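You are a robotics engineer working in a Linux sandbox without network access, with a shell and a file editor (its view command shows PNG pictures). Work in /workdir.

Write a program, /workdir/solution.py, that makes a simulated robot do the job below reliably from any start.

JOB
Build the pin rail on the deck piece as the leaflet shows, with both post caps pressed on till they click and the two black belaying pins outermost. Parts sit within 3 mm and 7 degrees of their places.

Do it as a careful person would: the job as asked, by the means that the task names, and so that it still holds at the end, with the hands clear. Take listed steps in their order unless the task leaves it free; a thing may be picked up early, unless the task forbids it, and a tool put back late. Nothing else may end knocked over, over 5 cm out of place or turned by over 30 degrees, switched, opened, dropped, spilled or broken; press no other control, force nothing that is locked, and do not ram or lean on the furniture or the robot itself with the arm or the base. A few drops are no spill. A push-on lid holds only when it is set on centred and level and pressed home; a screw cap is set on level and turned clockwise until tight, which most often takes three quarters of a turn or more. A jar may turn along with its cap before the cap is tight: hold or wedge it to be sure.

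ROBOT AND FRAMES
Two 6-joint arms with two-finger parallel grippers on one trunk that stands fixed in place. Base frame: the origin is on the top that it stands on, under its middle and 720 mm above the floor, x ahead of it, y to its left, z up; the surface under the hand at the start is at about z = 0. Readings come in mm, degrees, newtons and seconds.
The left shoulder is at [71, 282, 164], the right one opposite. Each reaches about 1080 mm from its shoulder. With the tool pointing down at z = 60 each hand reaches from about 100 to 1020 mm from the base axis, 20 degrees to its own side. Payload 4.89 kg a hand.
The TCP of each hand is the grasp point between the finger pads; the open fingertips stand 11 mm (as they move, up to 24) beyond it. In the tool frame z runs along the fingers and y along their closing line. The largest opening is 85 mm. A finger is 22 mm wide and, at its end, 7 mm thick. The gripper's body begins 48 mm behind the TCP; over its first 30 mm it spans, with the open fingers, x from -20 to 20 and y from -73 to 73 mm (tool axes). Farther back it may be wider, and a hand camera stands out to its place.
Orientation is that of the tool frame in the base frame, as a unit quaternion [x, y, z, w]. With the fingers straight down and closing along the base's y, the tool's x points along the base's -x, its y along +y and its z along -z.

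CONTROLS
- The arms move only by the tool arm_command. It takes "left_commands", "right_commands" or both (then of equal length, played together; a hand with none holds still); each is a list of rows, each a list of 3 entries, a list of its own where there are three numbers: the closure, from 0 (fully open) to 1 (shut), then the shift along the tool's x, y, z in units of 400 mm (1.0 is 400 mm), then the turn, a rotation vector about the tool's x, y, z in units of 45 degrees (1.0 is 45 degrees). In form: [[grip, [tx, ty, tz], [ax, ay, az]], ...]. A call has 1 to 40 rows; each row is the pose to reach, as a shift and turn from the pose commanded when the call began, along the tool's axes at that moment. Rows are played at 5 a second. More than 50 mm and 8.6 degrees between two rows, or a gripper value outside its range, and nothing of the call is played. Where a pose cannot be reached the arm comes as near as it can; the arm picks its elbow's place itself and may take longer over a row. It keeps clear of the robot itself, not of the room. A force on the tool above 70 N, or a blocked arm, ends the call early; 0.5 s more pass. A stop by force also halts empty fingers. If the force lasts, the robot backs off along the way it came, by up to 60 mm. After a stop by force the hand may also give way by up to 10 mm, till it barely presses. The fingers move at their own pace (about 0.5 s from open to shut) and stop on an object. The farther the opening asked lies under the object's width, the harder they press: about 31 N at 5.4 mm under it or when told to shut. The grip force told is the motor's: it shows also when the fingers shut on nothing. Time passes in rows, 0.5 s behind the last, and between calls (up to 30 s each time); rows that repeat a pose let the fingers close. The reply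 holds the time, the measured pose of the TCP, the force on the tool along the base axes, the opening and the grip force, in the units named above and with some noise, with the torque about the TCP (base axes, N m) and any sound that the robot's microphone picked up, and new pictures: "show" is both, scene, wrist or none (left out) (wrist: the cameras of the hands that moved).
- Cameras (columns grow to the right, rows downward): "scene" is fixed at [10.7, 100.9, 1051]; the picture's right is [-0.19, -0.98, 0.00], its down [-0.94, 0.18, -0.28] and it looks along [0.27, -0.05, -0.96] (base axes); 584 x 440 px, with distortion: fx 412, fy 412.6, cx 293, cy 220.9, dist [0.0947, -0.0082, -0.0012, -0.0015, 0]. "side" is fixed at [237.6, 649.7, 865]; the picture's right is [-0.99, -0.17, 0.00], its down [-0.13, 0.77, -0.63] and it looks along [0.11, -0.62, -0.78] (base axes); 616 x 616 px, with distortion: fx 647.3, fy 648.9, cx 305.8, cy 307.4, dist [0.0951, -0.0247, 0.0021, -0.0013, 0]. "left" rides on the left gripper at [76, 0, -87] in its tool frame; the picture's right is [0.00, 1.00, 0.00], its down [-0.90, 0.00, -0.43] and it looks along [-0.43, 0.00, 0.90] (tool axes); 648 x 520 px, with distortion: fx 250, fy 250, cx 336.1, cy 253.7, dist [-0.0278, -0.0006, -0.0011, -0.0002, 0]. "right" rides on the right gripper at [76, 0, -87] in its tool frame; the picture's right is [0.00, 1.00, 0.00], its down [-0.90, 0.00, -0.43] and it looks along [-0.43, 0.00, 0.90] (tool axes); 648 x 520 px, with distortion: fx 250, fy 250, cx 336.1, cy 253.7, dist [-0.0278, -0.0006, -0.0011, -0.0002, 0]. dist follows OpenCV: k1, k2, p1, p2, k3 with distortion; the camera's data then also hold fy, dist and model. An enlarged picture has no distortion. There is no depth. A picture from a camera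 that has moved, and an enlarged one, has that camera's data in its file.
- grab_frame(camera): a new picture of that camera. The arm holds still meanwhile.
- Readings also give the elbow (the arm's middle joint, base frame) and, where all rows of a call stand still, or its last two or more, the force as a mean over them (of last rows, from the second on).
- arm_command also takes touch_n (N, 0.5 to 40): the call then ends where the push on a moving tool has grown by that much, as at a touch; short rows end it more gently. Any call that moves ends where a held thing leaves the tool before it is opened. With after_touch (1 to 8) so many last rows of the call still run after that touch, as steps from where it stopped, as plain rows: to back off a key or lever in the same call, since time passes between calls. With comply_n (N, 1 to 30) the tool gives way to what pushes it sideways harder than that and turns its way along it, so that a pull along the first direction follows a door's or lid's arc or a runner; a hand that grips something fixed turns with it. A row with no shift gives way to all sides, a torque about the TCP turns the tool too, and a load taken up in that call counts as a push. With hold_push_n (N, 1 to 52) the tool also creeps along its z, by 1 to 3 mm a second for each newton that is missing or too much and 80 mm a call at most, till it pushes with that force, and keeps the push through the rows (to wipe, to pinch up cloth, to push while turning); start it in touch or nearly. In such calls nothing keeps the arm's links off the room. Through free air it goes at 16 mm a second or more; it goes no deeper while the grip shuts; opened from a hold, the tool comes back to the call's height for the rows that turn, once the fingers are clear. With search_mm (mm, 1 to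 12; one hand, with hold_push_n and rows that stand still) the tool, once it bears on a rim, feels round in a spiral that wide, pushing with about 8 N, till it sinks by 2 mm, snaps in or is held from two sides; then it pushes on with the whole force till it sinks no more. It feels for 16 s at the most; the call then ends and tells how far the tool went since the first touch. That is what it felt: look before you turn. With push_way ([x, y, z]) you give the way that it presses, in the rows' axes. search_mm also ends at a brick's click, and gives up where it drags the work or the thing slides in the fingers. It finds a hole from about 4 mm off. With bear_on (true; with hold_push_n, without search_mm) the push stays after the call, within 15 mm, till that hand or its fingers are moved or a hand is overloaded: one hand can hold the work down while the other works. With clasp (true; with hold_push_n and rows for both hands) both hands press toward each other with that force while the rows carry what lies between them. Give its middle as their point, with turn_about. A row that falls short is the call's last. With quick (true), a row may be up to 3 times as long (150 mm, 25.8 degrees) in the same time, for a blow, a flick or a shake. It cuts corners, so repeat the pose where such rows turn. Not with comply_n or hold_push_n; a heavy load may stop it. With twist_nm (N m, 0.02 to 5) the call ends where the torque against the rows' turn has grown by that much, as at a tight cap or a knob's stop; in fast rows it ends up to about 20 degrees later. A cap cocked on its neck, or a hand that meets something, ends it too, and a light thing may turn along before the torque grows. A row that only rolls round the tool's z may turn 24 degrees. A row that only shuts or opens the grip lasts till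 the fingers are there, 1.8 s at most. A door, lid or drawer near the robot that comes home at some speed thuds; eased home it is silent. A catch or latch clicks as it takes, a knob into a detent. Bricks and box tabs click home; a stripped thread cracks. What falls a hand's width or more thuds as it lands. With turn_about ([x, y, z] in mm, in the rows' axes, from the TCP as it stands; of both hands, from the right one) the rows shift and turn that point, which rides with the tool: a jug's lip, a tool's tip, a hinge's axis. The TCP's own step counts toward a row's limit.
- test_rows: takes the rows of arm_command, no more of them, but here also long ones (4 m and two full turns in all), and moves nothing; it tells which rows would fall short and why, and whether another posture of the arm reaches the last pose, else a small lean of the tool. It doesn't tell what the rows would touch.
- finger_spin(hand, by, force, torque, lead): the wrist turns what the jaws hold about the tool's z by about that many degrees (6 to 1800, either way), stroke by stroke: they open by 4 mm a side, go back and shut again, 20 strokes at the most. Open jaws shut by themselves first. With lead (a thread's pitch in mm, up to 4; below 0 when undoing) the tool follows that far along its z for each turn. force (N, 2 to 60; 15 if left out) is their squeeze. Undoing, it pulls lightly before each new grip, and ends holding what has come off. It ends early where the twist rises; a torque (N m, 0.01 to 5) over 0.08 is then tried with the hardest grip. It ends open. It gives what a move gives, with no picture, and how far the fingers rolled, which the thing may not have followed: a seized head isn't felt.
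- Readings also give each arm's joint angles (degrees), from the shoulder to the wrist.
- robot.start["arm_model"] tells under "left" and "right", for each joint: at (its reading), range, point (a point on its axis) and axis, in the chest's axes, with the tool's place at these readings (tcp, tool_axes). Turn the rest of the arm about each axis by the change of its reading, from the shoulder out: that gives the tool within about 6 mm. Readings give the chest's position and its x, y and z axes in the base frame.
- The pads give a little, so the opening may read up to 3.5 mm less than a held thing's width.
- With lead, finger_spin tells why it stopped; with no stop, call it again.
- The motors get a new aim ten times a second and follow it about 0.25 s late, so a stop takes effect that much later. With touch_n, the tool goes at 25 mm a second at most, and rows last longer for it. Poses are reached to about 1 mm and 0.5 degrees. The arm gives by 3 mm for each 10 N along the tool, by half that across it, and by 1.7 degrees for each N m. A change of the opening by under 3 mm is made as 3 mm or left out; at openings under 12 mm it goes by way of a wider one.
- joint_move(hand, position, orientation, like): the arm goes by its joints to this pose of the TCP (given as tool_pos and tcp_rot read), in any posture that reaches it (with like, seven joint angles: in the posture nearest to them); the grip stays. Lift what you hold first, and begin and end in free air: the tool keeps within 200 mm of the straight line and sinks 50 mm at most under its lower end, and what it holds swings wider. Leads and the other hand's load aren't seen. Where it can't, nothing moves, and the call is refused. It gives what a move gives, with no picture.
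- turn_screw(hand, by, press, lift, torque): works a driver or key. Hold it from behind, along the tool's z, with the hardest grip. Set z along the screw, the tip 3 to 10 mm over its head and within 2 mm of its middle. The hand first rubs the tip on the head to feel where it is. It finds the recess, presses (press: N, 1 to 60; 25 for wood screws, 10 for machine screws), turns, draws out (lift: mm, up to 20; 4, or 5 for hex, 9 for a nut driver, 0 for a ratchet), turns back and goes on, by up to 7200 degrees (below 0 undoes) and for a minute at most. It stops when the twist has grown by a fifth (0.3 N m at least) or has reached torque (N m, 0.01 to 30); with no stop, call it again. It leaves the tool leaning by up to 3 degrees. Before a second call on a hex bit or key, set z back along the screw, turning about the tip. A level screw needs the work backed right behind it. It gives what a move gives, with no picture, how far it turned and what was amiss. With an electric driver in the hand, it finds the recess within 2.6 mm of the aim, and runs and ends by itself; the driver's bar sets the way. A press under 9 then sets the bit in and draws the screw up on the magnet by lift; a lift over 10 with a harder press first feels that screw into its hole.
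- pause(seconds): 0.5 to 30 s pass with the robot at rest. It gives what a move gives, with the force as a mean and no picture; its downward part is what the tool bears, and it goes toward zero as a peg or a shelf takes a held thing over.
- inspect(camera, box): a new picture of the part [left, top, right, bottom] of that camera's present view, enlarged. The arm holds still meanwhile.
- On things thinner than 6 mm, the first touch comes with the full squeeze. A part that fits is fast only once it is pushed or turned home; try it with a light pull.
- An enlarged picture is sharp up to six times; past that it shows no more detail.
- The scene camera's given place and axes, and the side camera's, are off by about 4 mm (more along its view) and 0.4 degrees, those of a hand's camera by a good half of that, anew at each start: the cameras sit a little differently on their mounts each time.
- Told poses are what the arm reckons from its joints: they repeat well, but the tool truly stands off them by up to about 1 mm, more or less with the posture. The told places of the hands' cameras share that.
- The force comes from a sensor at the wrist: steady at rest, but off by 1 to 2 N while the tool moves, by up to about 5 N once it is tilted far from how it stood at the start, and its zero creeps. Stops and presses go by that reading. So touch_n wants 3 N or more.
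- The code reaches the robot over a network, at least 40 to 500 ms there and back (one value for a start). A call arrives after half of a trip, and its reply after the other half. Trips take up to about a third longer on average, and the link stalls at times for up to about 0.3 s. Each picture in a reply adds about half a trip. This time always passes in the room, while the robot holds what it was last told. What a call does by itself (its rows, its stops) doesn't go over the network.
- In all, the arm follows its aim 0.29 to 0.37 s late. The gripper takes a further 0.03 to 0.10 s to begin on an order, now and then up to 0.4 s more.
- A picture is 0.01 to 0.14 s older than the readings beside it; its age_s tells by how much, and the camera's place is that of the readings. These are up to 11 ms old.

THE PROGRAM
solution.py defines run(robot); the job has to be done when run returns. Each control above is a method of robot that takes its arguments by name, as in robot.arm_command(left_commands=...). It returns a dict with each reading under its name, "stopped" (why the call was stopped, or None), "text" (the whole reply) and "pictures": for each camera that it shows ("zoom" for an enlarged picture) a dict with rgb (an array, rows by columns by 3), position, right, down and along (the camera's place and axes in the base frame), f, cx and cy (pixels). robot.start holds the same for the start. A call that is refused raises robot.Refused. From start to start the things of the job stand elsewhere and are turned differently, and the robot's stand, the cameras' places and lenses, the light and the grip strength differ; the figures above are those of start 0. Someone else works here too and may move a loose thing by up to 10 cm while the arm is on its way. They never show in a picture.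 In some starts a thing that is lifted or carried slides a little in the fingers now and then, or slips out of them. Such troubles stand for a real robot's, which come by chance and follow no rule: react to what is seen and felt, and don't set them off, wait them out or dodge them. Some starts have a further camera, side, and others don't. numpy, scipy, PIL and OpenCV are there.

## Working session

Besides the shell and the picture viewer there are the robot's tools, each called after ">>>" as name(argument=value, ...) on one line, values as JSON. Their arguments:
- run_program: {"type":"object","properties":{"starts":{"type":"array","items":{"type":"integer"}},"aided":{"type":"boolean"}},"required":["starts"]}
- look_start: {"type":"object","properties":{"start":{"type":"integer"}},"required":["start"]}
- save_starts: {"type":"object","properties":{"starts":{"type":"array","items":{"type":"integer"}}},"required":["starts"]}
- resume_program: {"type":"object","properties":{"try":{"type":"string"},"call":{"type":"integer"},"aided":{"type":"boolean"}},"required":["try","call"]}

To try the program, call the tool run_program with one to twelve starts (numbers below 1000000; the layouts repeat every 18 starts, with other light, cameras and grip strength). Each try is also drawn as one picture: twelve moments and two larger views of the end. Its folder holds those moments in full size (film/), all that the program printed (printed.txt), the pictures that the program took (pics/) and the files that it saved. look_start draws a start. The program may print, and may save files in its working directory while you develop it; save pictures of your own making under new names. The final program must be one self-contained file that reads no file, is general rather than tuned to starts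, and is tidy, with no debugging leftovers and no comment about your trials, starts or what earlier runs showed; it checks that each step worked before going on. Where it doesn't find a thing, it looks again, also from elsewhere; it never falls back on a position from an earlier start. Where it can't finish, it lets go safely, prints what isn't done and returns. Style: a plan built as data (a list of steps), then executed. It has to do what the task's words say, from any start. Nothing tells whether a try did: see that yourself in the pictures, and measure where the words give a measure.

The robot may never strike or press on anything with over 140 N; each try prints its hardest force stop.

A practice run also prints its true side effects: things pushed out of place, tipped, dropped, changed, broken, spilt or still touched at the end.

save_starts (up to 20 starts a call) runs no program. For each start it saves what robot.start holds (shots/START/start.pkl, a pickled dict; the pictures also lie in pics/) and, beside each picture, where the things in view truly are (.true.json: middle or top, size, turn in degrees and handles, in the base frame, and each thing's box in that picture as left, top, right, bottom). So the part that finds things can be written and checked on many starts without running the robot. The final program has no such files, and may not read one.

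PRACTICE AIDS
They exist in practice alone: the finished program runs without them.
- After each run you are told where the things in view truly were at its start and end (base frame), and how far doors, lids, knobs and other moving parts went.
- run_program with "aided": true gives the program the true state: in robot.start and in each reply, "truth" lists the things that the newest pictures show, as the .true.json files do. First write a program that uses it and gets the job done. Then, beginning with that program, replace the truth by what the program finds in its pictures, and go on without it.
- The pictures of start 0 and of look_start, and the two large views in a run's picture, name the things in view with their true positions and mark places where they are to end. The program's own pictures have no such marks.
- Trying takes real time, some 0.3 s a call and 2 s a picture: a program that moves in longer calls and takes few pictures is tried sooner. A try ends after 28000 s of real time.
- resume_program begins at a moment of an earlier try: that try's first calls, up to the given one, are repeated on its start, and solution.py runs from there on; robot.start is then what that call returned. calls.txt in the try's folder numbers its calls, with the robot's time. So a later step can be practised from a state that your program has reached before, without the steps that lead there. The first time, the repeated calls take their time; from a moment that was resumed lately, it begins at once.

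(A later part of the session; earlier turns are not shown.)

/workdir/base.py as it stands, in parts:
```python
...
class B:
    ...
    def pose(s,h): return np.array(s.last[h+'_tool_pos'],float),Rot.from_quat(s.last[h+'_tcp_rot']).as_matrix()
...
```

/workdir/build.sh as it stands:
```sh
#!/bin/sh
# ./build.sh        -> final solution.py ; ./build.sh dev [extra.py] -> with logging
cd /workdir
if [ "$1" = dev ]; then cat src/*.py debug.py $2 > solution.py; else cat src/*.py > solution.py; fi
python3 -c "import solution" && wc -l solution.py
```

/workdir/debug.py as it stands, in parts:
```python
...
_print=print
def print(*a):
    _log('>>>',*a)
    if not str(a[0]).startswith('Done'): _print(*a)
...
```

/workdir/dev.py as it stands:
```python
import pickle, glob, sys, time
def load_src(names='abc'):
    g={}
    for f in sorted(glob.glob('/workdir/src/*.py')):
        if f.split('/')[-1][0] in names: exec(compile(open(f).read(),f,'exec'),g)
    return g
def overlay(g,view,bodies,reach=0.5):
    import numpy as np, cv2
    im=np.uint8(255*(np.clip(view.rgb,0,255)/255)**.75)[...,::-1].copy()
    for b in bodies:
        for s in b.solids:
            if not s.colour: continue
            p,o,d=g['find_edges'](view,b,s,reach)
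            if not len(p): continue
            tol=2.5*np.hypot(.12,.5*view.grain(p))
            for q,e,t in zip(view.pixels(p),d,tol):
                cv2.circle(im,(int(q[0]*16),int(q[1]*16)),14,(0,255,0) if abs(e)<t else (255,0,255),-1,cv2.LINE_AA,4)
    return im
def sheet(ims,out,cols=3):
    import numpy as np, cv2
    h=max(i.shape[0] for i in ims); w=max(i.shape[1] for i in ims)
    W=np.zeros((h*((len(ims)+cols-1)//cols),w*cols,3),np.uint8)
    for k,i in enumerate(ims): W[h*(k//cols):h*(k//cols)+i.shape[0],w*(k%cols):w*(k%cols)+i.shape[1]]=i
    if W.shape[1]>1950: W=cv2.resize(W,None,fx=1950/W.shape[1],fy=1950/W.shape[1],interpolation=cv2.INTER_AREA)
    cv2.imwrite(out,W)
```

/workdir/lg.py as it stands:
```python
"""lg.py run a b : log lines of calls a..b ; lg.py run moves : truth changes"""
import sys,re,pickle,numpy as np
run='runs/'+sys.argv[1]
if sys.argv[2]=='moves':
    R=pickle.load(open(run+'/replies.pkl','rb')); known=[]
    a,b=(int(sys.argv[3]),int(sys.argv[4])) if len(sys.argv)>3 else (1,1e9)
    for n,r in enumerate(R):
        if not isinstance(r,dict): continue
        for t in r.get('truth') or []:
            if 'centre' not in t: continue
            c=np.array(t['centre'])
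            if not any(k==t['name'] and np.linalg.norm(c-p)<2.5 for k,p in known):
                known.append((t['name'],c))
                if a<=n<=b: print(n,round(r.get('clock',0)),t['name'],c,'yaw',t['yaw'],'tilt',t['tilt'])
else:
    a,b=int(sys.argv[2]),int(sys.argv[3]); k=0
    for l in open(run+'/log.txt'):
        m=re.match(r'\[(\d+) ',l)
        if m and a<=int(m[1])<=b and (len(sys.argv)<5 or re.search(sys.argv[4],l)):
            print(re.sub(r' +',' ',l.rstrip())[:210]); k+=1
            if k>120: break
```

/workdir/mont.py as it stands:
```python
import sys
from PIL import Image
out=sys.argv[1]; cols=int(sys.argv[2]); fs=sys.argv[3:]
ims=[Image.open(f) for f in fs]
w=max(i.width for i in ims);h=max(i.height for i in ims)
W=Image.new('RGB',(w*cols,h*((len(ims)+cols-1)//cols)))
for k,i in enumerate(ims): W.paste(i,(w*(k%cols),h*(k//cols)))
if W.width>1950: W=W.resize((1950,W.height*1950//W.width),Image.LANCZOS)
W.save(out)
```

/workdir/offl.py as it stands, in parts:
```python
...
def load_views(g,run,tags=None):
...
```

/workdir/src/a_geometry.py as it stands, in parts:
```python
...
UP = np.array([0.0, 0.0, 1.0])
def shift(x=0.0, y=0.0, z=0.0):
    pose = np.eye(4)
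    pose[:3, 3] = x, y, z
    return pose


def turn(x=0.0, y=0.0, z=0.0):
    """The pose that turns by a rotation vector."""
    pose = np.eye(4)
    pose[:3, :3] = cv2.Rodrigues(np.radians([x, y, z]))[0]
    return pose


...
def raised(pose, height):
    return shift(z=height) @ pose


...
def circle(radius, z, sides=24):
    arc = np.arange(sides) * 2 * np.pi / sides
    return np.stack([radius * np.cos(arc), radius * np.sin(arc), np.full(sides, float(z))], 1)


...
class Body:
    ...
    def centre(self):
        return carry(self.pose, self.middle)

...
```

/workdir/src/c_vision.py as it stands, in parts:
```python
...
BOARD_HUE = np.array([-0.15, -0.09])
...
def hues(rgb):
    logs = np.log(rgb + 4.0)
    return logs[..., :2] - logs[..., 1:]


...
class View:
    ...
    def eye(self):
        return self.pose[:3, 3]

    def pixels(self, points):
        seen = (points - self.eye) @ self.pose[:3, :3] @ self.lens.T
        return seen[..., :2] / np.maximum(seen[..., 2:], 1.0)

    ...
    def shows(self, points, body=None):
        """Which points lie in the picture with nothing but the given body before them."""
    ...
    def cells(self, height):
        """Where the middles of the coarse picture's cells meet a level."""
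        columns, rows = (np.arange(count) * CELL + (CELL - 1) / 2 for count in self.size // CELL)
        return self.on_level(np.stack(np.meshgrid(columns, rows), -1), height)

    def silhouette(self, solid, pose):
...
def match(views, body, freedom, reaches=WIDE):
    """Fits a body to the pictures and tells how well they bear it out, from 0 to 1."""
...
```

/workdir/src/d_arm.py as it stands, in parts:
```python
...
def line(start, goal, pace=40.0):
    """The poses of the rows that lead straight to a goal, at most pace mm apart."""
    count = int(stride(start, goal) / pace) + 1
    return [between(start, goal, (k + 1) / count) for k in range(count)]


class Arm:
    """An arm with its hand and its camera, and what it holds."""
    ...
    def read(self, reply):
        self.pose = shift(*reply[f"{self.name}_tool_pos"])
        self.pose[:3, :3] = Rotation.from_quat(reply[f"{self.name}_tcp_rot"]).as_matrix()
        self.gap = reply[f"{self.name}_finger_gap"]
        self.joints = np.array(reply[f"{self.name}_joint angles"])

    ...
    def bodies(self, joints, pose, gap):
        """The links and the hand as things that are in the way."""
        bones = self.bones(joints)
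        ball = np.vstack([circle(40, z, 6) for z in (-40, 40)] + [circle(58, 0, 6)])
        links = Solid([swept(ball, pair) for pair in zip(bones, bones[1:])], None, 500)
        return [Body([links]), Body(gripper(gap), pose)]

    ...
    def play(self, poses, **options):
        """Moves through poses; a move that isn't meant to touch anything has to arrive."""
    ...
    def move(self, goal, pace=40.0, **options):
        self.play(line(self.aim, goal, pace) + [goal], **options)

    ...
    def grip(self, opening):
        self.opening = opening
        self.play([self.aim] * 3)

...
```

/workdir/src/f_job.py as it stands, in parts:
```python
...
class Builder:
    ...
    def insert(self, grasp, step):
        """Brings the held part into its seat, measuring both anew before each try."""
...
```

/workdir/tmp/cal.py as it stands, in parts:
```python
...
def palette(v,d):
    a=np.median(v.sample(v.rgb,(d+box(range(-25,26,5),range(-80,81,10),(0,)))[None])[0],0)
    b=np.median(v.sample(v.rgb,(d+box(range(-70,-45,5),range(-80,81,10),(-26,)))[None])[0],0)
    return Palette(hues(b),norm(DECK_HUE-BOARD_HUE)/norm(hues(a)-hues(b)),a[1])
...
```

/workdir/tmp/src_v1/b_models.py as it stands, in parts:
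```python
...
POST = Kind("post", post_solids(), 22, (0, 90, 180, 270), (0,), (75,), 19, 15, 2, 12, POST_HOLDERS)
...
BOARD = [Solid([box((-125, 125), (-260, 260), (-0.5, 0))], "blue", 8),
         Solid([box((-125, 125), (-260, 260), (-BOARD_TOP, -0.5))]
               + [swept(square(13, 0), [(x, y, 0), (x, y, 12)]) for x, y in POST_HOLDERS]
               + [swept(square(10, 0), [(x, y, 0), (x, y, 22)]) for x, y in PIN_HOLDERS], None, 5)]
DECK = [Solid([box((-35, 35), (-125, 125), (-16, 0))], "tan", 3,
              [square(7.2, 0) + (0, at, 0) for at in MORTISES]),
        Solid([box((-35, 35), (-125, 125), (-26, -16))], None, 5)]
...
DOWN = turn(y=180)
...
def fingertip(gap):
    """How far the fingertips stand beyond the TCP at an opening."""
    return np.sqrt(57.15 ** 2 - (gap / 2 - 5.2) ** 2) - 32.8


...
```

```bash
cd /workdir && python3 lg.py 013_start3 78 81| cut -c1-190; python3 lg.py 013_start3 203 232 | cut -c1-170;  python3 lg.py 013_start3 371 412 'track|misfit|GRIP|locate' | cut -c1-170
```

```text
[78 140s] cmd left 11 {'touch_n': 5} [140.5, 90.0, 41.3] F [-0.7, -0.6, 0.6] gap 46.3
[79 142s] cmd left 4 {'touch_n': 4} [140.4, 90.0, 35.1] F [-0.5, -0.6, 0.5] gap 46.3
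[80 144s] cmd left 3 [140.4, 90.2, 35.4] F [-0.5, -0.7, 0.3] gap 25.9
[81 146s] cmd left 5 [140.2, 90.2, 76.0] F [-0.5, -1.1, 0.1] gap 0.0 stopped in row 5 (left hand): the held thing left the tool; the comman
[81 146s] >>> Trouble with 'lay the rail': the rail slipped out of the fingers
[203 382s] track wooden pin q 1.00 fill 1.00 [ 294.8 -174.9 39.9] err [-0.2 0.1 -0.1] inhand [ -0.86 0.12 120.97] [ -0.14 -0.01 -57.3 ]
[204 384s] cmd left 2 [294.5, -175.0, 125.0] F [-0.5, -1.2, 0.8] gap 31.7
[205 387s] cmd left 11 {'touch_n': 5} [294.7, -175.0, 76.6] F [-0.2, -1.2, 0.7] gap 31.7
[206 389s] cmd left 4 {'touch_n': 4} [294.7, -174.8, 70.4] F [-0.6, -0.4, 0.6] gap 31.7
[207 391s] cmd left 3 [294.6, -174.9, 70.6] F [-0.7, -1.3, 0.5] gap 11.5
[208 393s] cmd left 6 [294.4, -174.7, 110.9] F [-0.6, -0.9, -0.2] gap 11.5
[210 400s] cmd left 26 [243.5, -68.1, 225.3] F [-0.5, -1.3, 0.3] gap 10.1
[211 403s] cmd left 8 [229.8, -42.9, 195.3] F [-0.6, -0.8, 0.2] gap 10.1
[212 404s] cmd left 2 [229.7, -42.8, 195.4] F [-0.3, -1.2, 0.2] gap 10.1
[213 404s] track wooden pin q 0.74 fill 0.97 [237.1 -28.6 169. ] err [ 7.1 13.4 -27. ] inhand [-18.04 -0.28 56.46] [ 3.64 1.39 -57.16]
[213 404s] deck q 0.98 [ 0.08 -0.07 0.22] [ 0.02 0.11 -0. ] now [229.91 -0.67] -0.13
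[213 404s] misfit insert wooden pin [17.96 56.33] q 0.79
[215 412s] cmd left 26 [219.4, -37.6, 191.7] F [0.0, -0.8, 0.3] gap 10.1
[216 415s] cmd left 9 [216.6, -37.0, 191.7] F [-0.2, -0.8, 0.5] gap 10.1
[217 416s] cmd left 2 [216.7, -37.0, 191.7] F [-0.4, -0.8, 0.4] gap 10.1
[218 416s] track wooden pin q 0.84 fill 1.00 [224.4 -41.2 181.5] err [ 7.4 -4.2 -10.5] inhand [-7.32 -0.51 40.04] [ -3.62 0.18 -57.18]
[218 416s] deck q 0.99 [ 0.41 -0.19 -0.08] [ 0.14 0.01 -0.05] now [230.34 -0.67] -0.18
[218 416s] misfit insert wooden pin [10.14 69.28] q 0.89
[218 416s] >>> Trouble with 'set a wooden pin in hole 2': the hand has no room to seat the wooden pin as it is held
[219 418s] cmd left 2 [216.7, -36.7, 200.0] F [-0.5, -0.6, 0.0] gap 10.1
[220 424s] cmd left 20 [285.7, -174.8, 94.2] F [-0.2, -0.8, 0.7] gap 10.1
[221 425s] cmd left 3 [285.5, -174.9, 84.1] F [0.1, -1.3, 0.7] gap 10.1
[222 427s] cmd left 3 [285.5, -175.0, 83.9] F [-0.3, -1.0, 0.4] gap 10.1
[223 428s] cmd left 3 [285.0, -174.8, 83.6] F [0.1, -0.8, 0.3] gap 10.1
[224 434s] cmd left 26 {'touch_n': 5} [283.8, -174.9, 61.1] F [0.1, -1.4, 1.1] gap 10.1 stopped in row 24 (left hand): the force on the tool changed by as muc
[224 434s] misfit lower wooden pin [ 1.25 12.11] q 0.89
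[225 436s] cmd left 14 {'touch_n': 5} [283.6, -174.3, 61.0] F [1.1, -1.6, 3.0] gap 10.1 stopped in row 5 (left hand): the force on the tool changed by as much
[225 436s] misfit lower wooden pin [ 1.57 12.03] q 0.89
[226 438s] cmd left 14 {'touch_n': 5} [283.7, -172.7, 61.0] F [0.0, -2.4, 2.5] gap 10.1 stopped in row 5 (left hand): the force on the tool changed by as much
[226 438s] misfit lower wooden pin [ 2.62 12.06] q 0.89
[227 440s] cmd left 14 {'touch_n': 5} [287.7, -174.6, 61.0] F [-0.4, -1.0, 0.3] gap 10.1 stopped in row 5 (left hand): the force on the tool changed by as much
[227 440s] misfit lower wooden pin [ 2.85 12.04] q 0.89
[228 442s] cmd left 14 {'touch_n': 5} [284.7, -177.2, 60.7] F [0.2, -0.8, 0.6] gap 10.1 stopped in row 5 (left hand): the force on the tool changed by as much
[228 442s] misfit lower wooden pin [ 2.41 11.73] q 0.89
[229 443s] cmd left 14 {'touch_n': 5} [285.2, -174.3, 60.7] F [1.2, -1.9, 3.2] gap 10.1 stopped in row 5 (left hand): the force on the tool changed by as much
[229 443s] misfit lower wooden pin [ 0.77 11.7 ] q 0.89
[230 446s] cmd left 14 {'touch_n': 5} [281.1, -173.6, 54.7] F [-0.1, -0.8, 0.6] gap 10.1 stopped in row 10 (left hand): the force on the tool changed by as muc
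[230 446s] misfit lower wooden pin [4.25 5.69] q 0.89
[231 448s] cmd left 8 {'touch_n': 5} [284.6, -176.4, 55.1] F [-2.6, 0.1, 0.7] gap 10.1 stopped in row 5 (left hand): the force on the tool changed by as much
[231 448s] misfit lower wooden pin [1.56 6.07] q 0.89
[232 450s] cmd left 3 [285.4, -176.9, 55.0] F [-0.5, -1.0, 2.7] gap 18.7
[372 704s] GRIP set a wooden pin in hole 5 0.1s left tool [214.8 221.1 32.4] z[-0.69 -0.5 -0.52] x[-0.45 -0.26 0.85] grip [-16.9 0. 66.3] z[ 0.5 0. -0.87] x[-0.87 0. -0.5
[374 710s] track wooden pin q 0.99 fill 0.99 [186.3 201.3 14.6] err [0.3 1.3 0.6] inhand [-33.14 -0.37 96.53] [-28.54 0.1 -49.68]
[385 739s] track wooden pin q 1.00 fill 1.00 [229.8 42. 163.7] err [-0.2 1. 0.7] inhand [18.69 -1.21 65.75] [-28.72 1.31 -49.56]
[385 739s] misfit insert wooden pin [ 1.04 50.91] q 1.00
[388 750s] misfit lower wooden pin [0.32 0.32] q 1.00
[389 750s] track wooden pin q 1.00 fill 1.00 [229.4 42.9 113.3] err [-0.6 0.9 0.3] inhand [18.85 -1.22 65.5 ] [-28.73 1.32 -49.55]
[389 750s] misfit insert wooden pin [0.97 0.52] q 1.00
[392 755s] misfit shows_seated wooden pin [0.39 0.14] q 1.00
[394 755s] GRIP set a black pin in hole 6 0.1s left tool [ 294.8 -229.8 70.3] z[-0. -0. -1.] x[-1. 0. 0.] grip [-0. 0. 61.3] z[ 0. 0. -1.] x[-1. 0. -0.] 12 32
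[396 760s] track black pin q 0.88 fill 0.89 [ 295.2 -229.9 39.6] err [ 0.2 0.1 -0.4] inhand [ 0.26 0.08 121.78] [ -0.46 -0.26 -57.29]
[406 782s] track black pin q 0.87 fill 0.88 [228.9 69.7 165.7] err [-0.1 -0.3 0.7] inhand [ 0.43 0.15 60.14] [ 0.53 -0.14 -57.29]
[406 782s] misfit insert black pin [ 1.87 52.9 ] q 0.87
[411 796s] misfit lower black pin [0.2 1.22] q 0.87
[412 796s] track black pin q 0.95 fill 0.98 [230. 69.7 114. ] err [-1. -0.3 1. ] inhand [ 0.5 0.04 59.86] [ 0.74 0. -57.29]
[412 796s] misfit insert black pin [0.57 1.2 ] q 0.95
```

```bash
cd /workdir && python3 lg.py 013_start3 moves 207 235; cat > tmp/slides.py <<'EOF'
import pickle,glob,numpy as np,sys,re
for run in sorted(glob.glob('/workdir/runs/'+sys.argv[1]+'*')):
    L=open(run+'/log.txt').read().splitlines(); out=[]; first=False
    for l in L:
        if 'GRIP' in l: first=True
        m=re.match(r'\[(\d+) .*misfit insert (.*?) \[ *(\S+) +(\S+) *\] q (\S+)',l)
        if m and first:
            first=False; nominal={'post':35,'rail':42,'cap':28}.get(m[2],52)
            out.append(f'{m[2][0]}:{float(m[3]):.0f}/{float(m[4])-nominal:+.0f}')
        if 'slipped' in l: out.append('SLIP')
    print(run[-11:],' '.join(out))
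EOF
python3 tmp/slides.py 01[23]; python3 mont.py tmp/m.jpg 3 runs/013_start3/o*_213_track.jpg runs/013_start3/o*_218_track.jpg runs/013_start5/o*_562_track.jpg runs/013_start5/o*_567_track.jpg runs/013_start5/o*_608_track.jpg runs/013_start5/o*_548_track.jpg
```

```text
208 393 wooden belaying pin [ 295. -175.   80.] yaw -90.0 tilt 0
210 400 wooden belaying pin [244. -68. 226.] yaw -27.0 tilt 0
211 403 wooden belaying pin [230. -42. 195.] yaw -15.0 tilt 0
215 412 wooden belaying pin [220. -38. 192.] yaw -87.0 tilt 3
216 415 wooden belaying pin [217. -37. 192.] yaw -105.0 tilt 4
219 418 wooden belaying pin [217. -37. 200.] yaw -105.0 tilt 4
220 424 wooden belaying pin [ 286. -175.   95.] yaw -72.0 tilt 3
221 425 wooden belaying pin [ 286. -175.   85.] yaw -72.0 tilt 3
224 434 wooden belaying pin [ 284. -175.   62.] yaw -72.0 tilt 3
227 440 wooden belaying pin [ 288. -175.   62.] yaw -72.0 tilt 1
230 446 wooden belaying pin [ 282. -174.   56.] yaw -72.0 tilt 1
231 448 wooden belaying pin [ 285. -176.   56.] yaw -72.0 tilt 6
232 450 wooden belaying pin [ 310. -178.   30.] yaw -125.0 tilt 128
/012_start0 
/012_start1 p:1/-1 p:1/-1 r:1/-1
/012_start2 p:1/-0 p:1/-0 r:1/-1 c:1/+0 c:1/+0 b:1/+1 w:0/+0 w:1/+0 w:1/+0 w:1/+0 b:1/+1
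/012_start3 
/012_start4 
/012_start5 p:2/-1 p:1/-0 r:1/-2 c:0/+0
/013_start0 p:1/-0 p:1/-0
/013_start1 p:1/-1 p:1/-1 r:1/+0 c:1/-0 c:1/-1 b:1/+0 w:1/+1 w:2/+0 w:1/+0 w:1/+2
013_start14 p:1/-4 p:0/+0 r:1/-0 c:0/-0 c:1/-2 b:1/+0 w:1/-0 w:1/+3 w:1/+1 w:1/-0 b:1/+0
/013_start3 p:1/-3 p:1/-0 SLIP r:1/+1 c:1/-1 c:1/-1 b:1/+1 w:18/+4 w:0/+1 w:0/-0 w:1/-1 w:1/-1 b:2/+1
/013_start4 SLIP p:1/-1 SLIP p:5/-2 r:1/-0 c:1/-1 c:1/-0 b:1/+1 w:1/+1 w:1/+0 w:1/+0 w:2/+1 b:1/+0
/013_start5 p:1/-2 p:1/-1 r:0/-1 c:1/-0 c:1/-1 b:4/-3 w:0/+0 w:1/+1 w:2/+0 w:1/+1 b:1/+0 b:6/-1
/013_start6 p:1/-1 p:1/+0 r:1/-0 c:2/-1 c:2/+0 b:1/+0 w:1/+1 w:1/+0 w:1/+1 w:1/+0 b:0/-0
/013_start7 SLIP p:1/-0
```

View /workdir/tmp/m.jpg

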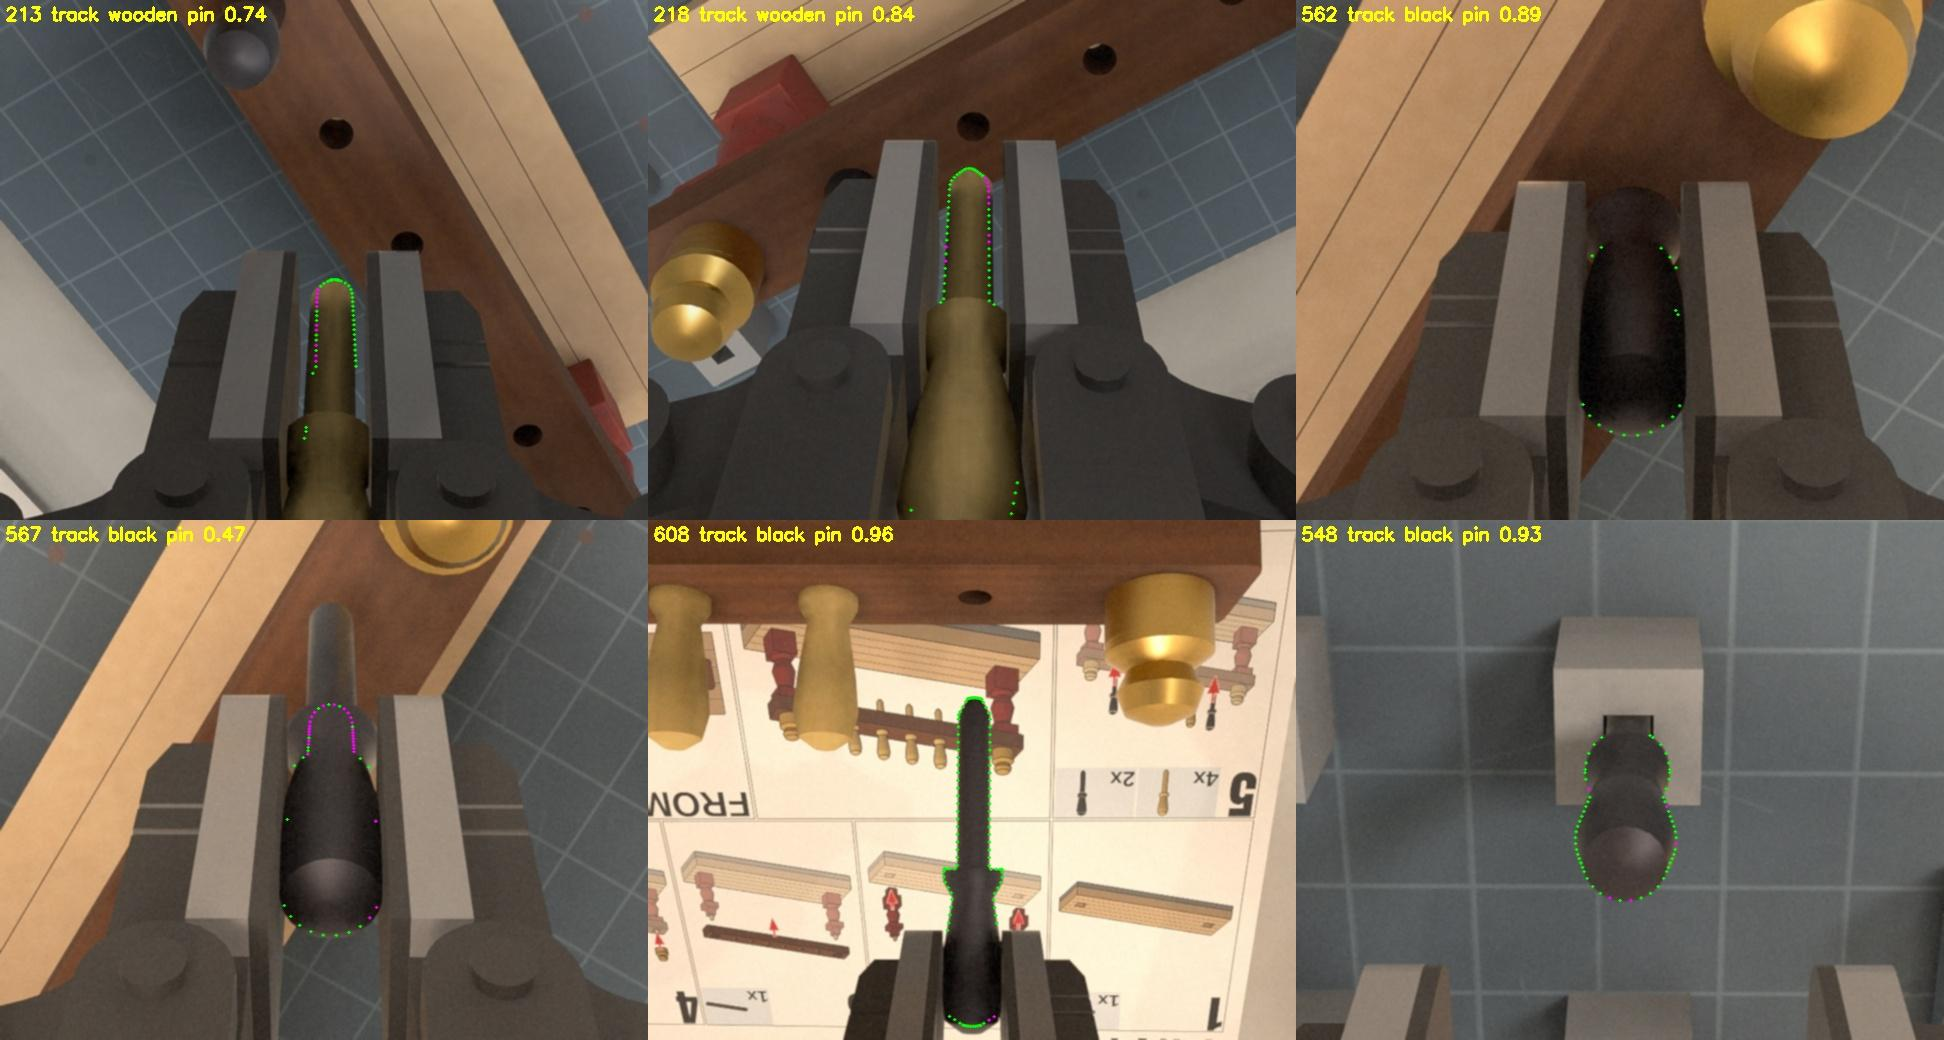

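```bash
cd /workdir
cat > tmp/x_rattle.py <<'EOF'

def run(robot):
    last={}; 
    class P:
        start=robot.start; Refused=robot.Refused
        def __getattr__(s,n):
            def f(**k):
                r=getattr(robot,n)(**k); s.r=r; return r
            return f
    p=P()
    p.start=dict(robot.start)
    if 'arm_model' not in p.start or 'right' not in p.start.get('pictures',{}):
        p.start.update(robot.pause(seconds=0.5)); p.start['pictures']=robot.grab_frame(camera='right')['pictures']
        p.start.setdefault('arm_model',{'right':{'point':np.zeros((7,3)),'axis':np.ones((7,3)),'range':np.zeros((7,2)),'at':np.zeros(7)}})
    a=Arm(p,'right'); a.opening=0
    def state(tag):
        Y=[]
        for _ in range(3):
            r=robot.pause(seconds=1.0)
            Y.append([int(t['yaw']) for t in r['truth'] if 'belaying' in t['name']]+[t['centre'][0] for t in r['truth'] if t['name']=='pin rail'])
        _print(tag,'RATTLE' if Y[1]!=Y[2] else 'calm',Y[2],r['right_force'])
    state('held')
    a.grip(21); a.move(raised(a.aim,60),12); state('released')
    def press(y,z,f,tag):
        a.opening=0
        g=shift(330.5,y,z+fingertip(0))@turn(z=90)@DOWN
        a.move(raised(g,45)); a.move(raised(g,9),10); a.move(raised(g,-3),2,touch_n=4)
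        a.play([a.aim]*8,hold_push_n=f,bear_on=True); state(tag+' pressing')
        a.move(raised(a.pose,45),10); state(tag+' after')
    press(54,138.4,15,'cap')
    for y in (20,-8,-36,-64,-92,-120): press(y,143,8,f'pin{y}')
EOF
./build.sh dev tmp/x_rattle.py; sed -n '617,622p' runs/013_start5/calls.txt | cut -c1-120
```

```text
1699 solution.py
617 1255.2 s arm_command
618 1257.2 s arm_command
619 1257.6 s inspect
620 1259.6 s arm_command
621 1261.8 s arm_command
622 1262.2 s inspect
```

>>> resume_program(try="013_start5", call=618, aided=true)

```text
start 5: the program ran to its end; ended at 1434 s after 87 calls; force stops 3, the hardest at 70 N; side effects: bitts cap1 does not stay where it was left; picture: runs/014_start5/film.png
truly, at the start (base frame, mm): bitt post middle [390.0, 125.0, 60.0], turned -90.0 degrees; bitt post middle [390.0, 180.0, 60.0], turned -90.0 degrees; pin rail middle [211.0, -44.0, 16.0], turned 117.0 degrees; iron belaying pin middle [395.0, -280.0, 40.0], turned -90.0 degrees; wooden belaying pin middle [395.0, -225.0, 40.0], turned -90.0 degrees; wooden belaying pin middle [330.0, -225.0, 40.0], turned -90.0 degrees; wooden belaying pin middle [330.0, -280.0, 40.0], turned -90.0 degrees; wooden belaying pin middle [265.0, -280.0, 40.0], turned -90.0 degrees; iron belaying pin middle [265.0, -225.0, 40.0], turned -90.0 degrees; post cap middle [184.0, 201.0, 9.0], turned -102.0 degrees; post cap middle [258.0, 189.0, 21.0], turned -34.0 degrees; pin rail leaflet middle [593.0, -44.0, 133.0], turned -87.0 degrees; deck piece middle [330.0, -50.0, 22.0], turned -90.0 degrees; pin rail board middle [340.0, -50.0, 16.0], turned -90.0 degrees
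truly, at the end (base frame, mm): bitt post middle [330.0, -154.0, 71.0], turned -90.0 degrees; bitt post middle [330.0, 54.0, 71.0], turned -90.0 degrees; pin rail middle [331.0, -50.0, 107.0], turned -90.0 degrees; iron belaying pin middle [331.0, -120.0, 113.0], turned -77.0 degrees; wooden belaying pin middle [475.0, -93.0, 11.0], turned -116.0 degrees; wooden belaying pin middle [479.0, 78.0, 6.0], turned -172.0 degrees; wooden belaying pin middle [330.0, -36.0, 113.0], turned -129.0 degrees; wooden belaying pin middle [330.0, -7.0, 113.0], turned -104.0 degrees; iron belaying pin middle [331.0, 21.0, 113.0], turned -74.0 degrees; post cap middle [330.0, 54.0, 126.0], turned -105.0 degrees; post cap middle [331.0, -153.0, 128.0], turned 127.0 degrees; deck piece middle [330.0, -50.0, 22.0], turned -90.0 degrees; pin rail board middle [340.0, -50.0, 16.0], turned -90.0 degrees; pin rail leaflet middle [597.0, -44.0, 133.0], turned -87.0 degrees
held calm [-150, -150, -30, -29, -29, -22, 329.0] [-3.0, -1.2, -1.0]
released RATTLE [165, -166, -107, -16, 165, 45, 331.0] [-2.7, -1.4, -1.3]
cap pressing RATTLE [137, -111, -135, 15, 75, 105, 330.0] [-1.9, 0.7, 13.1]
cap after RATTLE [165, -111, 105, -15, 73, -105, 331.0] [-0.1, 0.0, 0.1]
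pin20 pressing RATTLE [-105, -116, -172, 75, -135, -44, 330.0] [-0.3, -0.2, 9.0]
pin20 after RATTLE [-46, -116, -172, 130, -165, -24, 326.0] [0.4, 0.4, -0.2]
pin-8 pressing RATTLE [-45, -116, -172, -106, -75, -15, 335.0] [-2.8, 0.0, 10.4]
pin-8 after RATTLE [165, -116, -172, -136, -76, -105, 330.0] [0.1, 0.9, 0.6]
pin-36 pressing RATTLE [-105, -116, -172, 158, -134, 73, 330.0] [0.0, 0.1, 0.1]
pin-36 after RATTLE [165, -116, -172, 80, 130, 105, 330.0] [0.5, 0.0, -0.3]
pin-64 pressing RATTLE [-166, -116, -172, 135, -16, 105, 330.0] [0.4, 1.1, 0.9]
pin-64 after RATTLE [166, -116, -172, 74, 165, 165, 330.0] [-0.3, -0.4, -0.2]
pin-92 pressing RATTLE [-154, -116, -172, 143, 18, -164, 332.0] [-2.8, 1.3, -0.4]
pin-92 after RATTLE [45, -116, -172, 74, 45, -105, 329.0] [0.8, -0.2, -0.1]
pin-120 pressing RATTLE [-76, -116, -172, 132, -166, 104, 332.0] [-0.4, -1.9, 16.7]
pin-120 after RATTLE [-75, -116, -172, -164, -104, -70, 329.0] [0.0, 0.5, 0.1]
```

```bash
cd /workdir && python3 - <<'EOF'
s=open('tmp/x_rattle.py').read()
i=s.index("    state('held')")
open('tmp/x_head.py','w').write(s[:i])
open('tmp/x2.py','w').write(s[:i]+'''    a.move(raised(a.aim,-16),1.2,touch_n=5); state('lowered'); _print([t for t in p.r['truth'] if 'iron' in t['name']][-1])
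    a.move(shift(-2)@a.aim,1.2); state('side load')
    a.grip(17); a.move(raised(a.aim,60),12); state('released')
''')
open('tmp/x3.py','w').write(s[:i]+'''    piv=shift(329,20,107)
    a.move(shift(2)@piv@turn(y=4)@inv(piv)@a.aim,1.2); state('eased'); _print([t for t in p.r['truth'] if 'iron' in t['name']][-1])
    a.grip(21); a.move(raised(a.aim,60),12); state('released')
''')
EOF
./build.sh dev tmp/x2.py
```

```text
1692 solution.py
```

>>> resume_program(try="013_start5", call=618, aided=true)

```text
start 5: the program ran to its end; ended at 1286 s after 15 calls; force stops 0; side effects: bitts pin5 does not stay where it was left; picture: runs/015_start5/film.png
truly, at the start (base frame, mm): bitt post middle [390.0, 125.0, 60.0], turned -90.0 degrees; bitt post middle [390.0, 180.0, 60.0], turned -90.0 degrees; pin rail middle [211.0, -44.0, 16.0], turned 117.0 degrees; iron belaying pin middle [395.0, -280.0, 40.0], turned -90.0 degrees; wooden belaying pin middle [395.0, -225.0, 40.0], turned -90.0 degrees; wooden belaying pin middle [330.0, -225.0, 40.0], turned -90.0 degrees; wooden belaying pin middle [330.0, -280.0, 40.0], turned -90.0 degrees; wooden belaying pin middle [265.0, -280.0, 40.0], turned -90.0 degrees; iron belaying pin middle [265.0, -225.0, 40.0], turned -90.0 degrees; post cap middle [184.0, 201.0, 9.0], turned -102.0 degrees; post cap middle [258.0, 189.0, 21.0], turned -34.0 degrees; pin rail leaflet middle [593.0, -44.0, 133.0], turned -87.0 degrees; deck piece middle [330.0, -50.0, 22.0], turned -90.0 degrees; pin rail board middle [340.0, -50.0, 16.0], turned -90.0 degrees
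truly, at the end (base frame, mm): bitt post middle [331.0, -154.0, 71.0], turned -90.0 degrees; bitt post middle [331.0, 55.0, 71.0], turned -90.0 degrees; pin rail middle [332.0, -50.0, 107.0], turned -90.0 degrees; iron belaying pin middle [331.0, -120.0, 113.0], turned 15.0 degrees; wooden belaying pin middle [332.0, -91.0, 113.0], turned 45.0 degrees; wooden belaying pin middle [332.0, -63.0, 113.0], turned 137.0 degrees; wooden belaying pin middle [332.0, -35.0, 113.0], turned -16.0 degrees; wooden belaying pin middle [332.0, -7.0, 113.0], turned 134.0 degrees; iron belaying pin middle [332.0, 20.0, 113.0], turned 10.0 degrees; post cap middle [332.0, 55.0, 127.0], turned -106.0 degrees; post cap middle [332.0, -154.0, 126.0], turned -32.0 degrees; deck piece middle [330.0, -50.0, 22.0], turned -90.0 degrees; pin rail board middle [340.0, -50.0, 16.0], turned -90.0 degrees; pin rail leaflet middle [597.0, -44.0, 133.0], turned -87.0 degrees
lowered calm [-150, -150, -30, -29, -29, -22, 328.0] [-2.3, -1.4, 2.0]
{'name': 'iron belaying pin', 'centre': [327.0, 20.0, 113.0], 'size': [12.0, 12.0, 61.0], 'yaw': -22.0, 'tilt': 4, 'foot_top_z': [82.0, 144.0]}
side load calm [-151, -150, -30, -30, -30, -22, 326.0] [-1.7, -2.3, -0.2]
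released RATTLE [15, 48, 137, 15, 135, 52, 330.0] [-3.0, -1.6, -1.2]
```

```bash
cd /workdir && ./build.sh dev tmp/x3.py
```

```text
1692 solution.py
```

>>> resume_program(try="013_start5", call=618, aided=true)

```text
start 5: the program ran to its end; ended at 1281 s after 11 calls; force stops 0; side effects: none; picture: runs/016_start5/film.png
truly, at the start (base frame, mm): bitt post middle [390.0, 125.0, 60.0], turned -90.0 degrees; bitt post middle [390.0, 180.0, 60.0], turned -90.0 degrees; pin rail middle [211.0, -44.0, 16.0], turned 117.0 degrees; iron belaying pin middle [395.0, -280.0, 40.0], turned -90.0 degrees; wooden belaying pin middle [395.0, -225.0, 40.0], turned -90.0 degrees; wooden belaying pin middle [330.0, -225.0, 40.0], turned -90.0 degrees; wooden belaying pin middle [330.0, -280.0, 40.0], turned -90.0 degrees; wooden belaying pin middle [265.0, -280.0, 40.0], turned -90.0 degrees; iron belaying pin middle [265.0, -225.0, 40.0], turned -90.0 degrees; post cap middle [184.0, 201.0, 9.0], turned -102.0 degrees; post cap middle [258.0, 189.0, 21.0], turned -34.0 degrees; pin rail leaflet middle [593.0, -44.0, 133.0], turned -87.0 degrees; deck piece middle [330.0, -50.0, 22.0], turned -90.0 degrees; pin rail board middle [340.0, -50.0, 16.0], turned -90.0 degrees
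truly, at the end (base frame, mm): bitt post middle [330.0, -154.0, 71.0], turned -91.0 degrees; bitt post middle [330.0, 54.0, 71.0], turned -90.0 degrees; pin rail middle [329.0, -50.0, 107.0], turned -90.0 degrees; iron belaying pin middle [329.0, -121.0, 113.0], turned 107.0 degrees; wooden belaying pin middle [329.0, -93.0, 113.0], turned -74.0 degrees; wooden belaying pin middle [329.0, -65.0, 113.0], turned -75.0 degrees; wooden belaying pin middle [319.0, -40.0, 113.0], turned 82.0 degrees; wooden belaying pin middle [329.0, -9.0, 113.0], turned 16.0 degrees; iron belaying pin middle [329.0, 19.0, 113.0], turned 9.0 degrees; post cap middle [329.0, 54.0, 126.0], turned -106.0 degrees; post cap middle [330.0, -155.0, 127.0], turned -32.0 degrees; deck piece middle [330.0, -50.0, 22.0], turned -90.0 degrees; pin rail board middle [340.0, -50.0, 16.0], turned -90.0 degrees; pin rail leaflet middle [597.0, -44.0, 133.0], turned -87.0 degrees
eased calm [-151, -150, -30, -30, -30, -22, 330.0] [-2.7, -1.3, -0.3]
{'name': 'iron belaying pin', 'centre': [330.0, 20.0, 129.0], 'size': [12.0, 12.0, 61.0], 'yaw': -22.0, 'tilt': 1, 'foot_top_z': [98.0, 160.0]}
released RATTLE [102, -79, -76, 74, 14, 14, 329.0] [-2.1, -1.5, -0.6]
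```

```bash
cd /workdir
cat tmp/x_head.py > tmp/x4.py; cat >> tmp/x4.py <<'EOF'
    R=turn(z=-60)@DOWN
    def take(y):
        a.opening=30; g=shift(330.3,y,143.5)@R
        a.move(raised(g,60),30); a.move(g,15); a.grip(0); _print('gap',a.gap); a.move(raised(g,70),10)
    def drop(x,y,z,tag):
        a.move(shift(x,y,max(z,213))@R,30); a.move(shift(x,y,z)@R,30); a.grip(30); a.move(shift(x,y,213)@R,30); state(tag)
    a.move(shift(2)@a.aim,1.2); a.move(raised(a.aim,60),5); state('out')
    drop(275,-20,200,'iron on board')
    take(-8); drop(308,-20,200,'wood on deck')
    take(-36); drop(330,6,200,'wood on rail')
    take(-120); a.move(raised(a.aim,-55),5); a.grip(25); a.move(raised(a.aim,55),20); state('iron dropped in')
    for y in (-120,-92,-64):
        take(y); drop(190,y,80,f'removed {y}')
EOF
./build.sh dev tmp/x4.py
```

```text
1702 solution.py
```

>>> resume_program(try="013_start5", call=618, aided=true)

```text
start 5: the program ran to its end; ended at 1414 s after 79 calls; force stops 0; side effects: none; picture: runs/017_start5/film.png
truly, at the start (base frame, mm): bitt post middle [390.0, 125.0, 60.0], turned -90.0 degrees; bitt post middle [390.0, 180.0, 60.0], turned -90.0 degrees; pin rail middle [211.0, -44.0, 16.0], turned 117.0 degrees; iron belaying pin middle [395.0, -280.0, 40.0], turned -90.0 degrees; wooden belaying pin middle [395.0, -225.0, 40.0], turned -90.0 degrees; wooden belaying pin middle [330.0, -225.0, 40.0], turned -90.0 degrees; wooden belaying pin middle [330.0, -280.0, 40.0], turned -90.0 degrees; wooden belaying pin middle [265.0, -280.0, 40.0], turned -90.0 degrees; iron belaying pin middle [265.0, -225.0, 40.0], turned -90.0 degrees; post cap middle [184.0, 201.0, 9.0], turned -102.0 degrees; post cap middle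 [258.0, 189.0, 21.0], turned -34.0 degrees; pin rail leaflet middle [593.0, -44.0, 133.0], turned -87.0 degrees; deck piece middle [330.0, -50.0, 22.0], turned -90.0 degrees; pin rail board middle [340.0, -50.0, 16.0], turned -90.0 degrees
truly, at the end (base frame, mm): bitt post middle [330.0, -154.0, 71.0], turned -88.0 degrees; bitt post middle [330.0, 54.0, 71.0], turned -90.0 degrees; pin rail middle [330.0, -50.0, 107.0], turned -90.0 degrees; iron belaying pin middle [88.0, -130.0, 6.0], turned -88.0 degrees; wooden belaying pin middle [174.0, -163.0, 6.0], turned -101.0 degrees; wooden belaying pin middle [198.0, 28.0, 6.0], turned 14.0 degrees; wooden belaying pin middle [242.0, 75.0, 15.0], turned 42.0 degrees; wooden belaying pin middle [328.0, -2.0, 41.0], turned -50.0 degrees; iron belaying pin middle [341.0, -105.0, 41.0], turned -151.0 degrees; post cap middle [330.0, 54.0, 126.0], turned -106.0 degrees; post cap middle [330.0, -154.0, 126.0], turned -30.0 degrees; deck piece middle [330.0, -50.0, 22.0], turned -90.0 degrees; pin rail board middle [340.0, -50.0, 16.0], turned -90.0 degrees; pin rail leaflet middle [597.0, -44.0, 133.0], turned -87.0 degrees
out calm [-151, -150, -30, -30, -30, -22, 330.0] [-3.7, -1.7, -1.3]
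iron on board calm [-151, -150, -30, -30, -30, -151, 330.0] [-0.1, 0.2, 0.1]
gap 11.5
wood on deck calm [-151, -150, -30, -30, -50, -151, 330.0] [-0.3, 1.1, -0.1]
gap 11.5
wood on rail calm [-151, -150, -30, 42, -50, -151, 330.0] [-0.3, 0.4, 0.3]
gap 11.5
iron dropped in calm [-152, -150, -30, 42, -50, -151, 330.0] [-0.3, 0.4, 0.1]
gap 11.5
removed -120 calm [-88, -150, -30, 42, -50, -151, 330.0] [-0.2, 1.0, 0.3]
gap 11.5
removed -92 calm [-88, -101, -30, 42, -50, -151, 330.0] [0.0, 0.6, 0.2]
gap 11.5
removed -64 calm [-88, -101, 14, 42, -50, -151, 330.0] [0.3, -0.2, -0.4]
```

```bash
cd /workdir; python3 lg.py 013_start5 146 152 | cut -c1-330; python3 - <<'EOF'
import pickle
R=pickle.load(open('/workdir/runs/013_start5/replies.pkl','rb'))
print(R[151]['text'][-420:]); print([R[n]['right_joint angles'] for n in (146,150,151) if 'right_joint angles' in R[n]])
print([t for t in R[12]['truth'] if 'cap' in t['name']][0])
EOF
cat > tmp/coldata.py <<'EOF'
import sys; sys.path.insert(0,'/workdir')
from offl import *
g=load_src('abc'); globals().update({k:v for k,v in g.items() if not k.startswith('__')})
rng=np.random.default_rng(0); D={}
for run in sorted(sum([glob.glob('runs/'+p) for p in sys.argv[1:]],[])):
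    R=pickle.load(open(run+'/replies.pkl','rb')); cnt={}
    for v in load_views(g,run,['track','locate','seated']):
        if not v.bodies: continue
        b=v.bodies[0]; T=[np.array(t['centre']) for t in R[v.n].get('truth') or [] if 'centre' in t]
        if not T or min(norm(b.centre-t) for t in T)>2.6 or float(v.tag.split()[-1])<0.7: continue
        key=(v.tag.split()[0],b.kind.name); cnt[key]=cnt.get(key,0)+1
        if cnt[key]>8: continue
        hue=(hues(v.rgb)-v.palette.board)*v.palette.gain+BOARD_HUE; F=np.dstack([hue,v.rgb[...,1]/v.palette.light])[2::4,2::4][:130,:162]
        def take(name,body,solid,h):
            m=cv2.erode(np.uint8(v.silhouette(solid,body.pose)),None)>0
            c=v.cells(min(h,v.eye[2]-10))[m]; f=F[m]
            k=rng.permutation(len(f))[:300]; c,f=c[k],f[k]
            if len(f): D.setdefault(name,[]).append((run[5:],v.n,v.tag,f[v.shows(c,body)]))
        if b not in v.blockers: v.blockers.append(b)
        take(b.solids[0].colour,b,b.solids[0],b.centre[2])
        if key[0]=='locate':
            take('blue',v.fx[0],BOARD[0],9); take('tan',v.fx[1],DECK[0],35)
            c=v.cells(0).reshape(-1,3); k=rng.permutation(len(c))[:300]; f=F.reshape(-1,3)[k][v.shows(c[k])]
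            if len(f)>60: D.setdefault('table',[]).append((run[5:],v.n,v.tag,f))
        if key[0]=='track' and b.kind.holders and b.centre[2]<62 and b.pose[2,2]>.99:
            p=b.pose[:3,3]+(0,0,12 if b.kind is POST else 22)+np.vstack([circle(r,0.2) for r in ((10,11) if b.kind is POST else (7,8))])
            s=v.shows(p,v.fx[0]); px=(v.pixels(p[s])/4).astype(int)
            D.setdefault('holder',[]).append((run[5:],v.n,v.tag,F[px[:,1],px[:,0]]))
pickle.dump(D,open('tmp/col.pkl','wb'))
EOF
python3 tmp/coldata.py '013_start*' 012_start2; cat > tmp/colplot.py <<'EOF'
import sys; sys.path.insert(0,'/workdir')
from offl import *
g=load_src('abc'); D=pickle.load(open('tmp/col.pkl','rb'))
C=dict(red=(0,0,255),brown=(20,70,130),brass=(0,165,255),yellow=(0,200,0),black=(0,0,0),blue=(255,0,0),tan=(200,0,200),table=(140,140,140),holder=(200,200,0))
im=np.full((640,1900,3),255,np.uint8); rng=np.random.default_rng(0)
for k in np.arange(-.4,1.41,.2):
    for o in (0,640,1270):
        x=int(o+(k+.45)*330); cv2.line(im,(x,0),(x,640),(225,225,225)); cv2.putText(im,f'{k:.1f}',(x-12,635),0,.4,(0,0,0))
    y=int(620-(k+.3)*350); cv2.line(im,(0,y),(620,y),(225,225,225)); cv2.putText(im,f'{k:.1f}',(0,y),0,.4,(0,0,0))
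for k in (.05,.1,.2,.35,.5,.7,1,1.5):
    y=int(100-np.log(k)*150); cv2.line(im,(640,y),(1900,y),(225,225,225)); cv2.putText(im,f'{k}',(630,y),0,.4,(0,0,0))
for rep in range(10):
  for n,L in D.items():
    f=np.vstack([x[3] for x in L])
    for u,v,l in f[rng.permutation(len(f))[:200]]:
        y=int(100-np.log(l+1e-3)*150)
        for p in ((int((u+.45)*330),int(620-(v+.3)*350)),(int(640+(u+.45)*330),y),(int(1270+(v+.45)*330),y)): cv2.circle(im,p,1,C[n],-1)
cv2.imwrite('tmp/m.jpg',im)
print('        ',*[f'{c:>7}' for c in g['COLOURS']])
for n,L in D.items():
    f=np.vstack([x[3] for x in L]); print(f'{n:8}',*[f'{t(*f.T).mean():7.2f}' for t in g['COLOURS'].values()], 'worst', n in g['COLOURS'] and sorted((round(float(g['COLOURS'][n](*x[3].T).mean()),2),x[0],x[1]) for x in L if len(x[3])>30)[:3])
EOF
python3 tmp/colplot.py
```

```text
[146 285s] cmd right 11 {'touch_n': 5} [278.4, 152.8, 43.6] F [-0.7, -0.7, -0.6] gap 40.0
[147 286s] cmd right 4 {'touch_n': 4} [278.3, 153.1, 38.5] F [-1.0, -1.2, -0.9] gap 40.0
[148 288s] cmd right 3 [278.5, 153.2, 38.3] F [-1.0, -1.4, -0.3] gap 19.2
[149 290s] cmd right 6 [278.2, 152.7, 77.6] F [-1.0, -0.4, -1.2] gap 19.2
[151 295s] cmd right 26 [278.1, 153.0, 238.1] F [-1.2, -1.2, -1.5] gap 19.2 right hand out of reach, approached as far as the arm can: row 12 (row 12: the arm would meet the other arm; short by 11.0 mm and 0.0 
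[151 295s] >>> Trouble with 'set the left cap': the right arm did not arrive (None)
[152 296s] cmd right 2 [278.1, 153.0, 237.9] F [-1.2, -1.5, -1.6] gap 19.2
ip_force: 31.6
right_joint angles: [66.4, 17.5, 0.0, 90.0, 110.3, 115.6, 81.9]
right_elbow: [104.9, -299.9, 569.0]
right hand out of reach, approached as far as the arm can: row 12 (row 12: the arm would meet the other arm; short by 11.0 mm and 0.0 degrees)
right joints allow a turn about the tool's z of: [90.0, -250.0]
chest position: [0.0, -0.0, 164.1]
chest axes: [[1.0, 0.0, 0.0], [0.0, 1.0, 0.0], [0.0, 0.0, 1.0]]
[[66.4, 31.0, 0.0, 102.8, 136.7, 115.6, 82.0], [66.4, 17.5, 0.0, 90.0, 110.3, 115.6, 81.9]]
{'name': 'post cap', 'centre': [184.0, 201.0, 9.0], 'size': [20.0, 20.0, 24.0], 'yaw': -102.0, 'tilt': 105, 'foot_top_z': [-6.0, 24.0]}
            blue     tan     red   brown   brass  yellow   black  finger
brown       0.01    0.22    0.01    0.94    0.00    0.00    0.03    0.01 worst [(0.42, '013_start5', 625), (0.58, '013_start5', 351), (0.83, '013_start5', 74)]
blue        0.97    0.00    0.00    0.00    0.00    0.00    0.01    0.02 worst [(0.9, '013_start6', 21), (0.9, '013_start6', 194), (0.9, '013_start6', 508)]
tan         0.00    0.97    0.00    0.01    0.00    0.00    0.00    0.00 worst [(0.52, '013_start1', 15), (0.8, '013_start1', 30), (0.88, '013_start7', 27)]
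table       0.03    0.00    0.00    0.00    0.00    0.00    0.00    0.07 worst False
brass       0.00    0.04    0.00    0.00    0.92    0.80    0.03    0.00 worst [(0.71, '013_start7', 24), (0.74, '013_start3', 153), (0.78, '013_start3', 150)]
red         0.00    0.00    0.95    0.04    0.04    0.03    0.06    0.00 worst [(0.71, '013_start5', 806), (0.84, '013_start5', 806), (0.89, '012_start2', 304)]
holder      0.19    0.00    0.00    0.00    0.00    0.00    0.00    0.18 worst False
black       0.15    0.01    0.00    0.07    0.00    0.00    0.76    0.77 worst [(0.41, '013_start5', 405), (0.44, '013_start1', 303), (0.44, '013_start5', 548)]
yellow      0.00    0.22    0.00    0.05    0.84    0.91    0.01    0.01 worst [(0.75, '013_start3', 330), (0.78, '013_start3', 392), (0.81, '013_start1', 227)]
```

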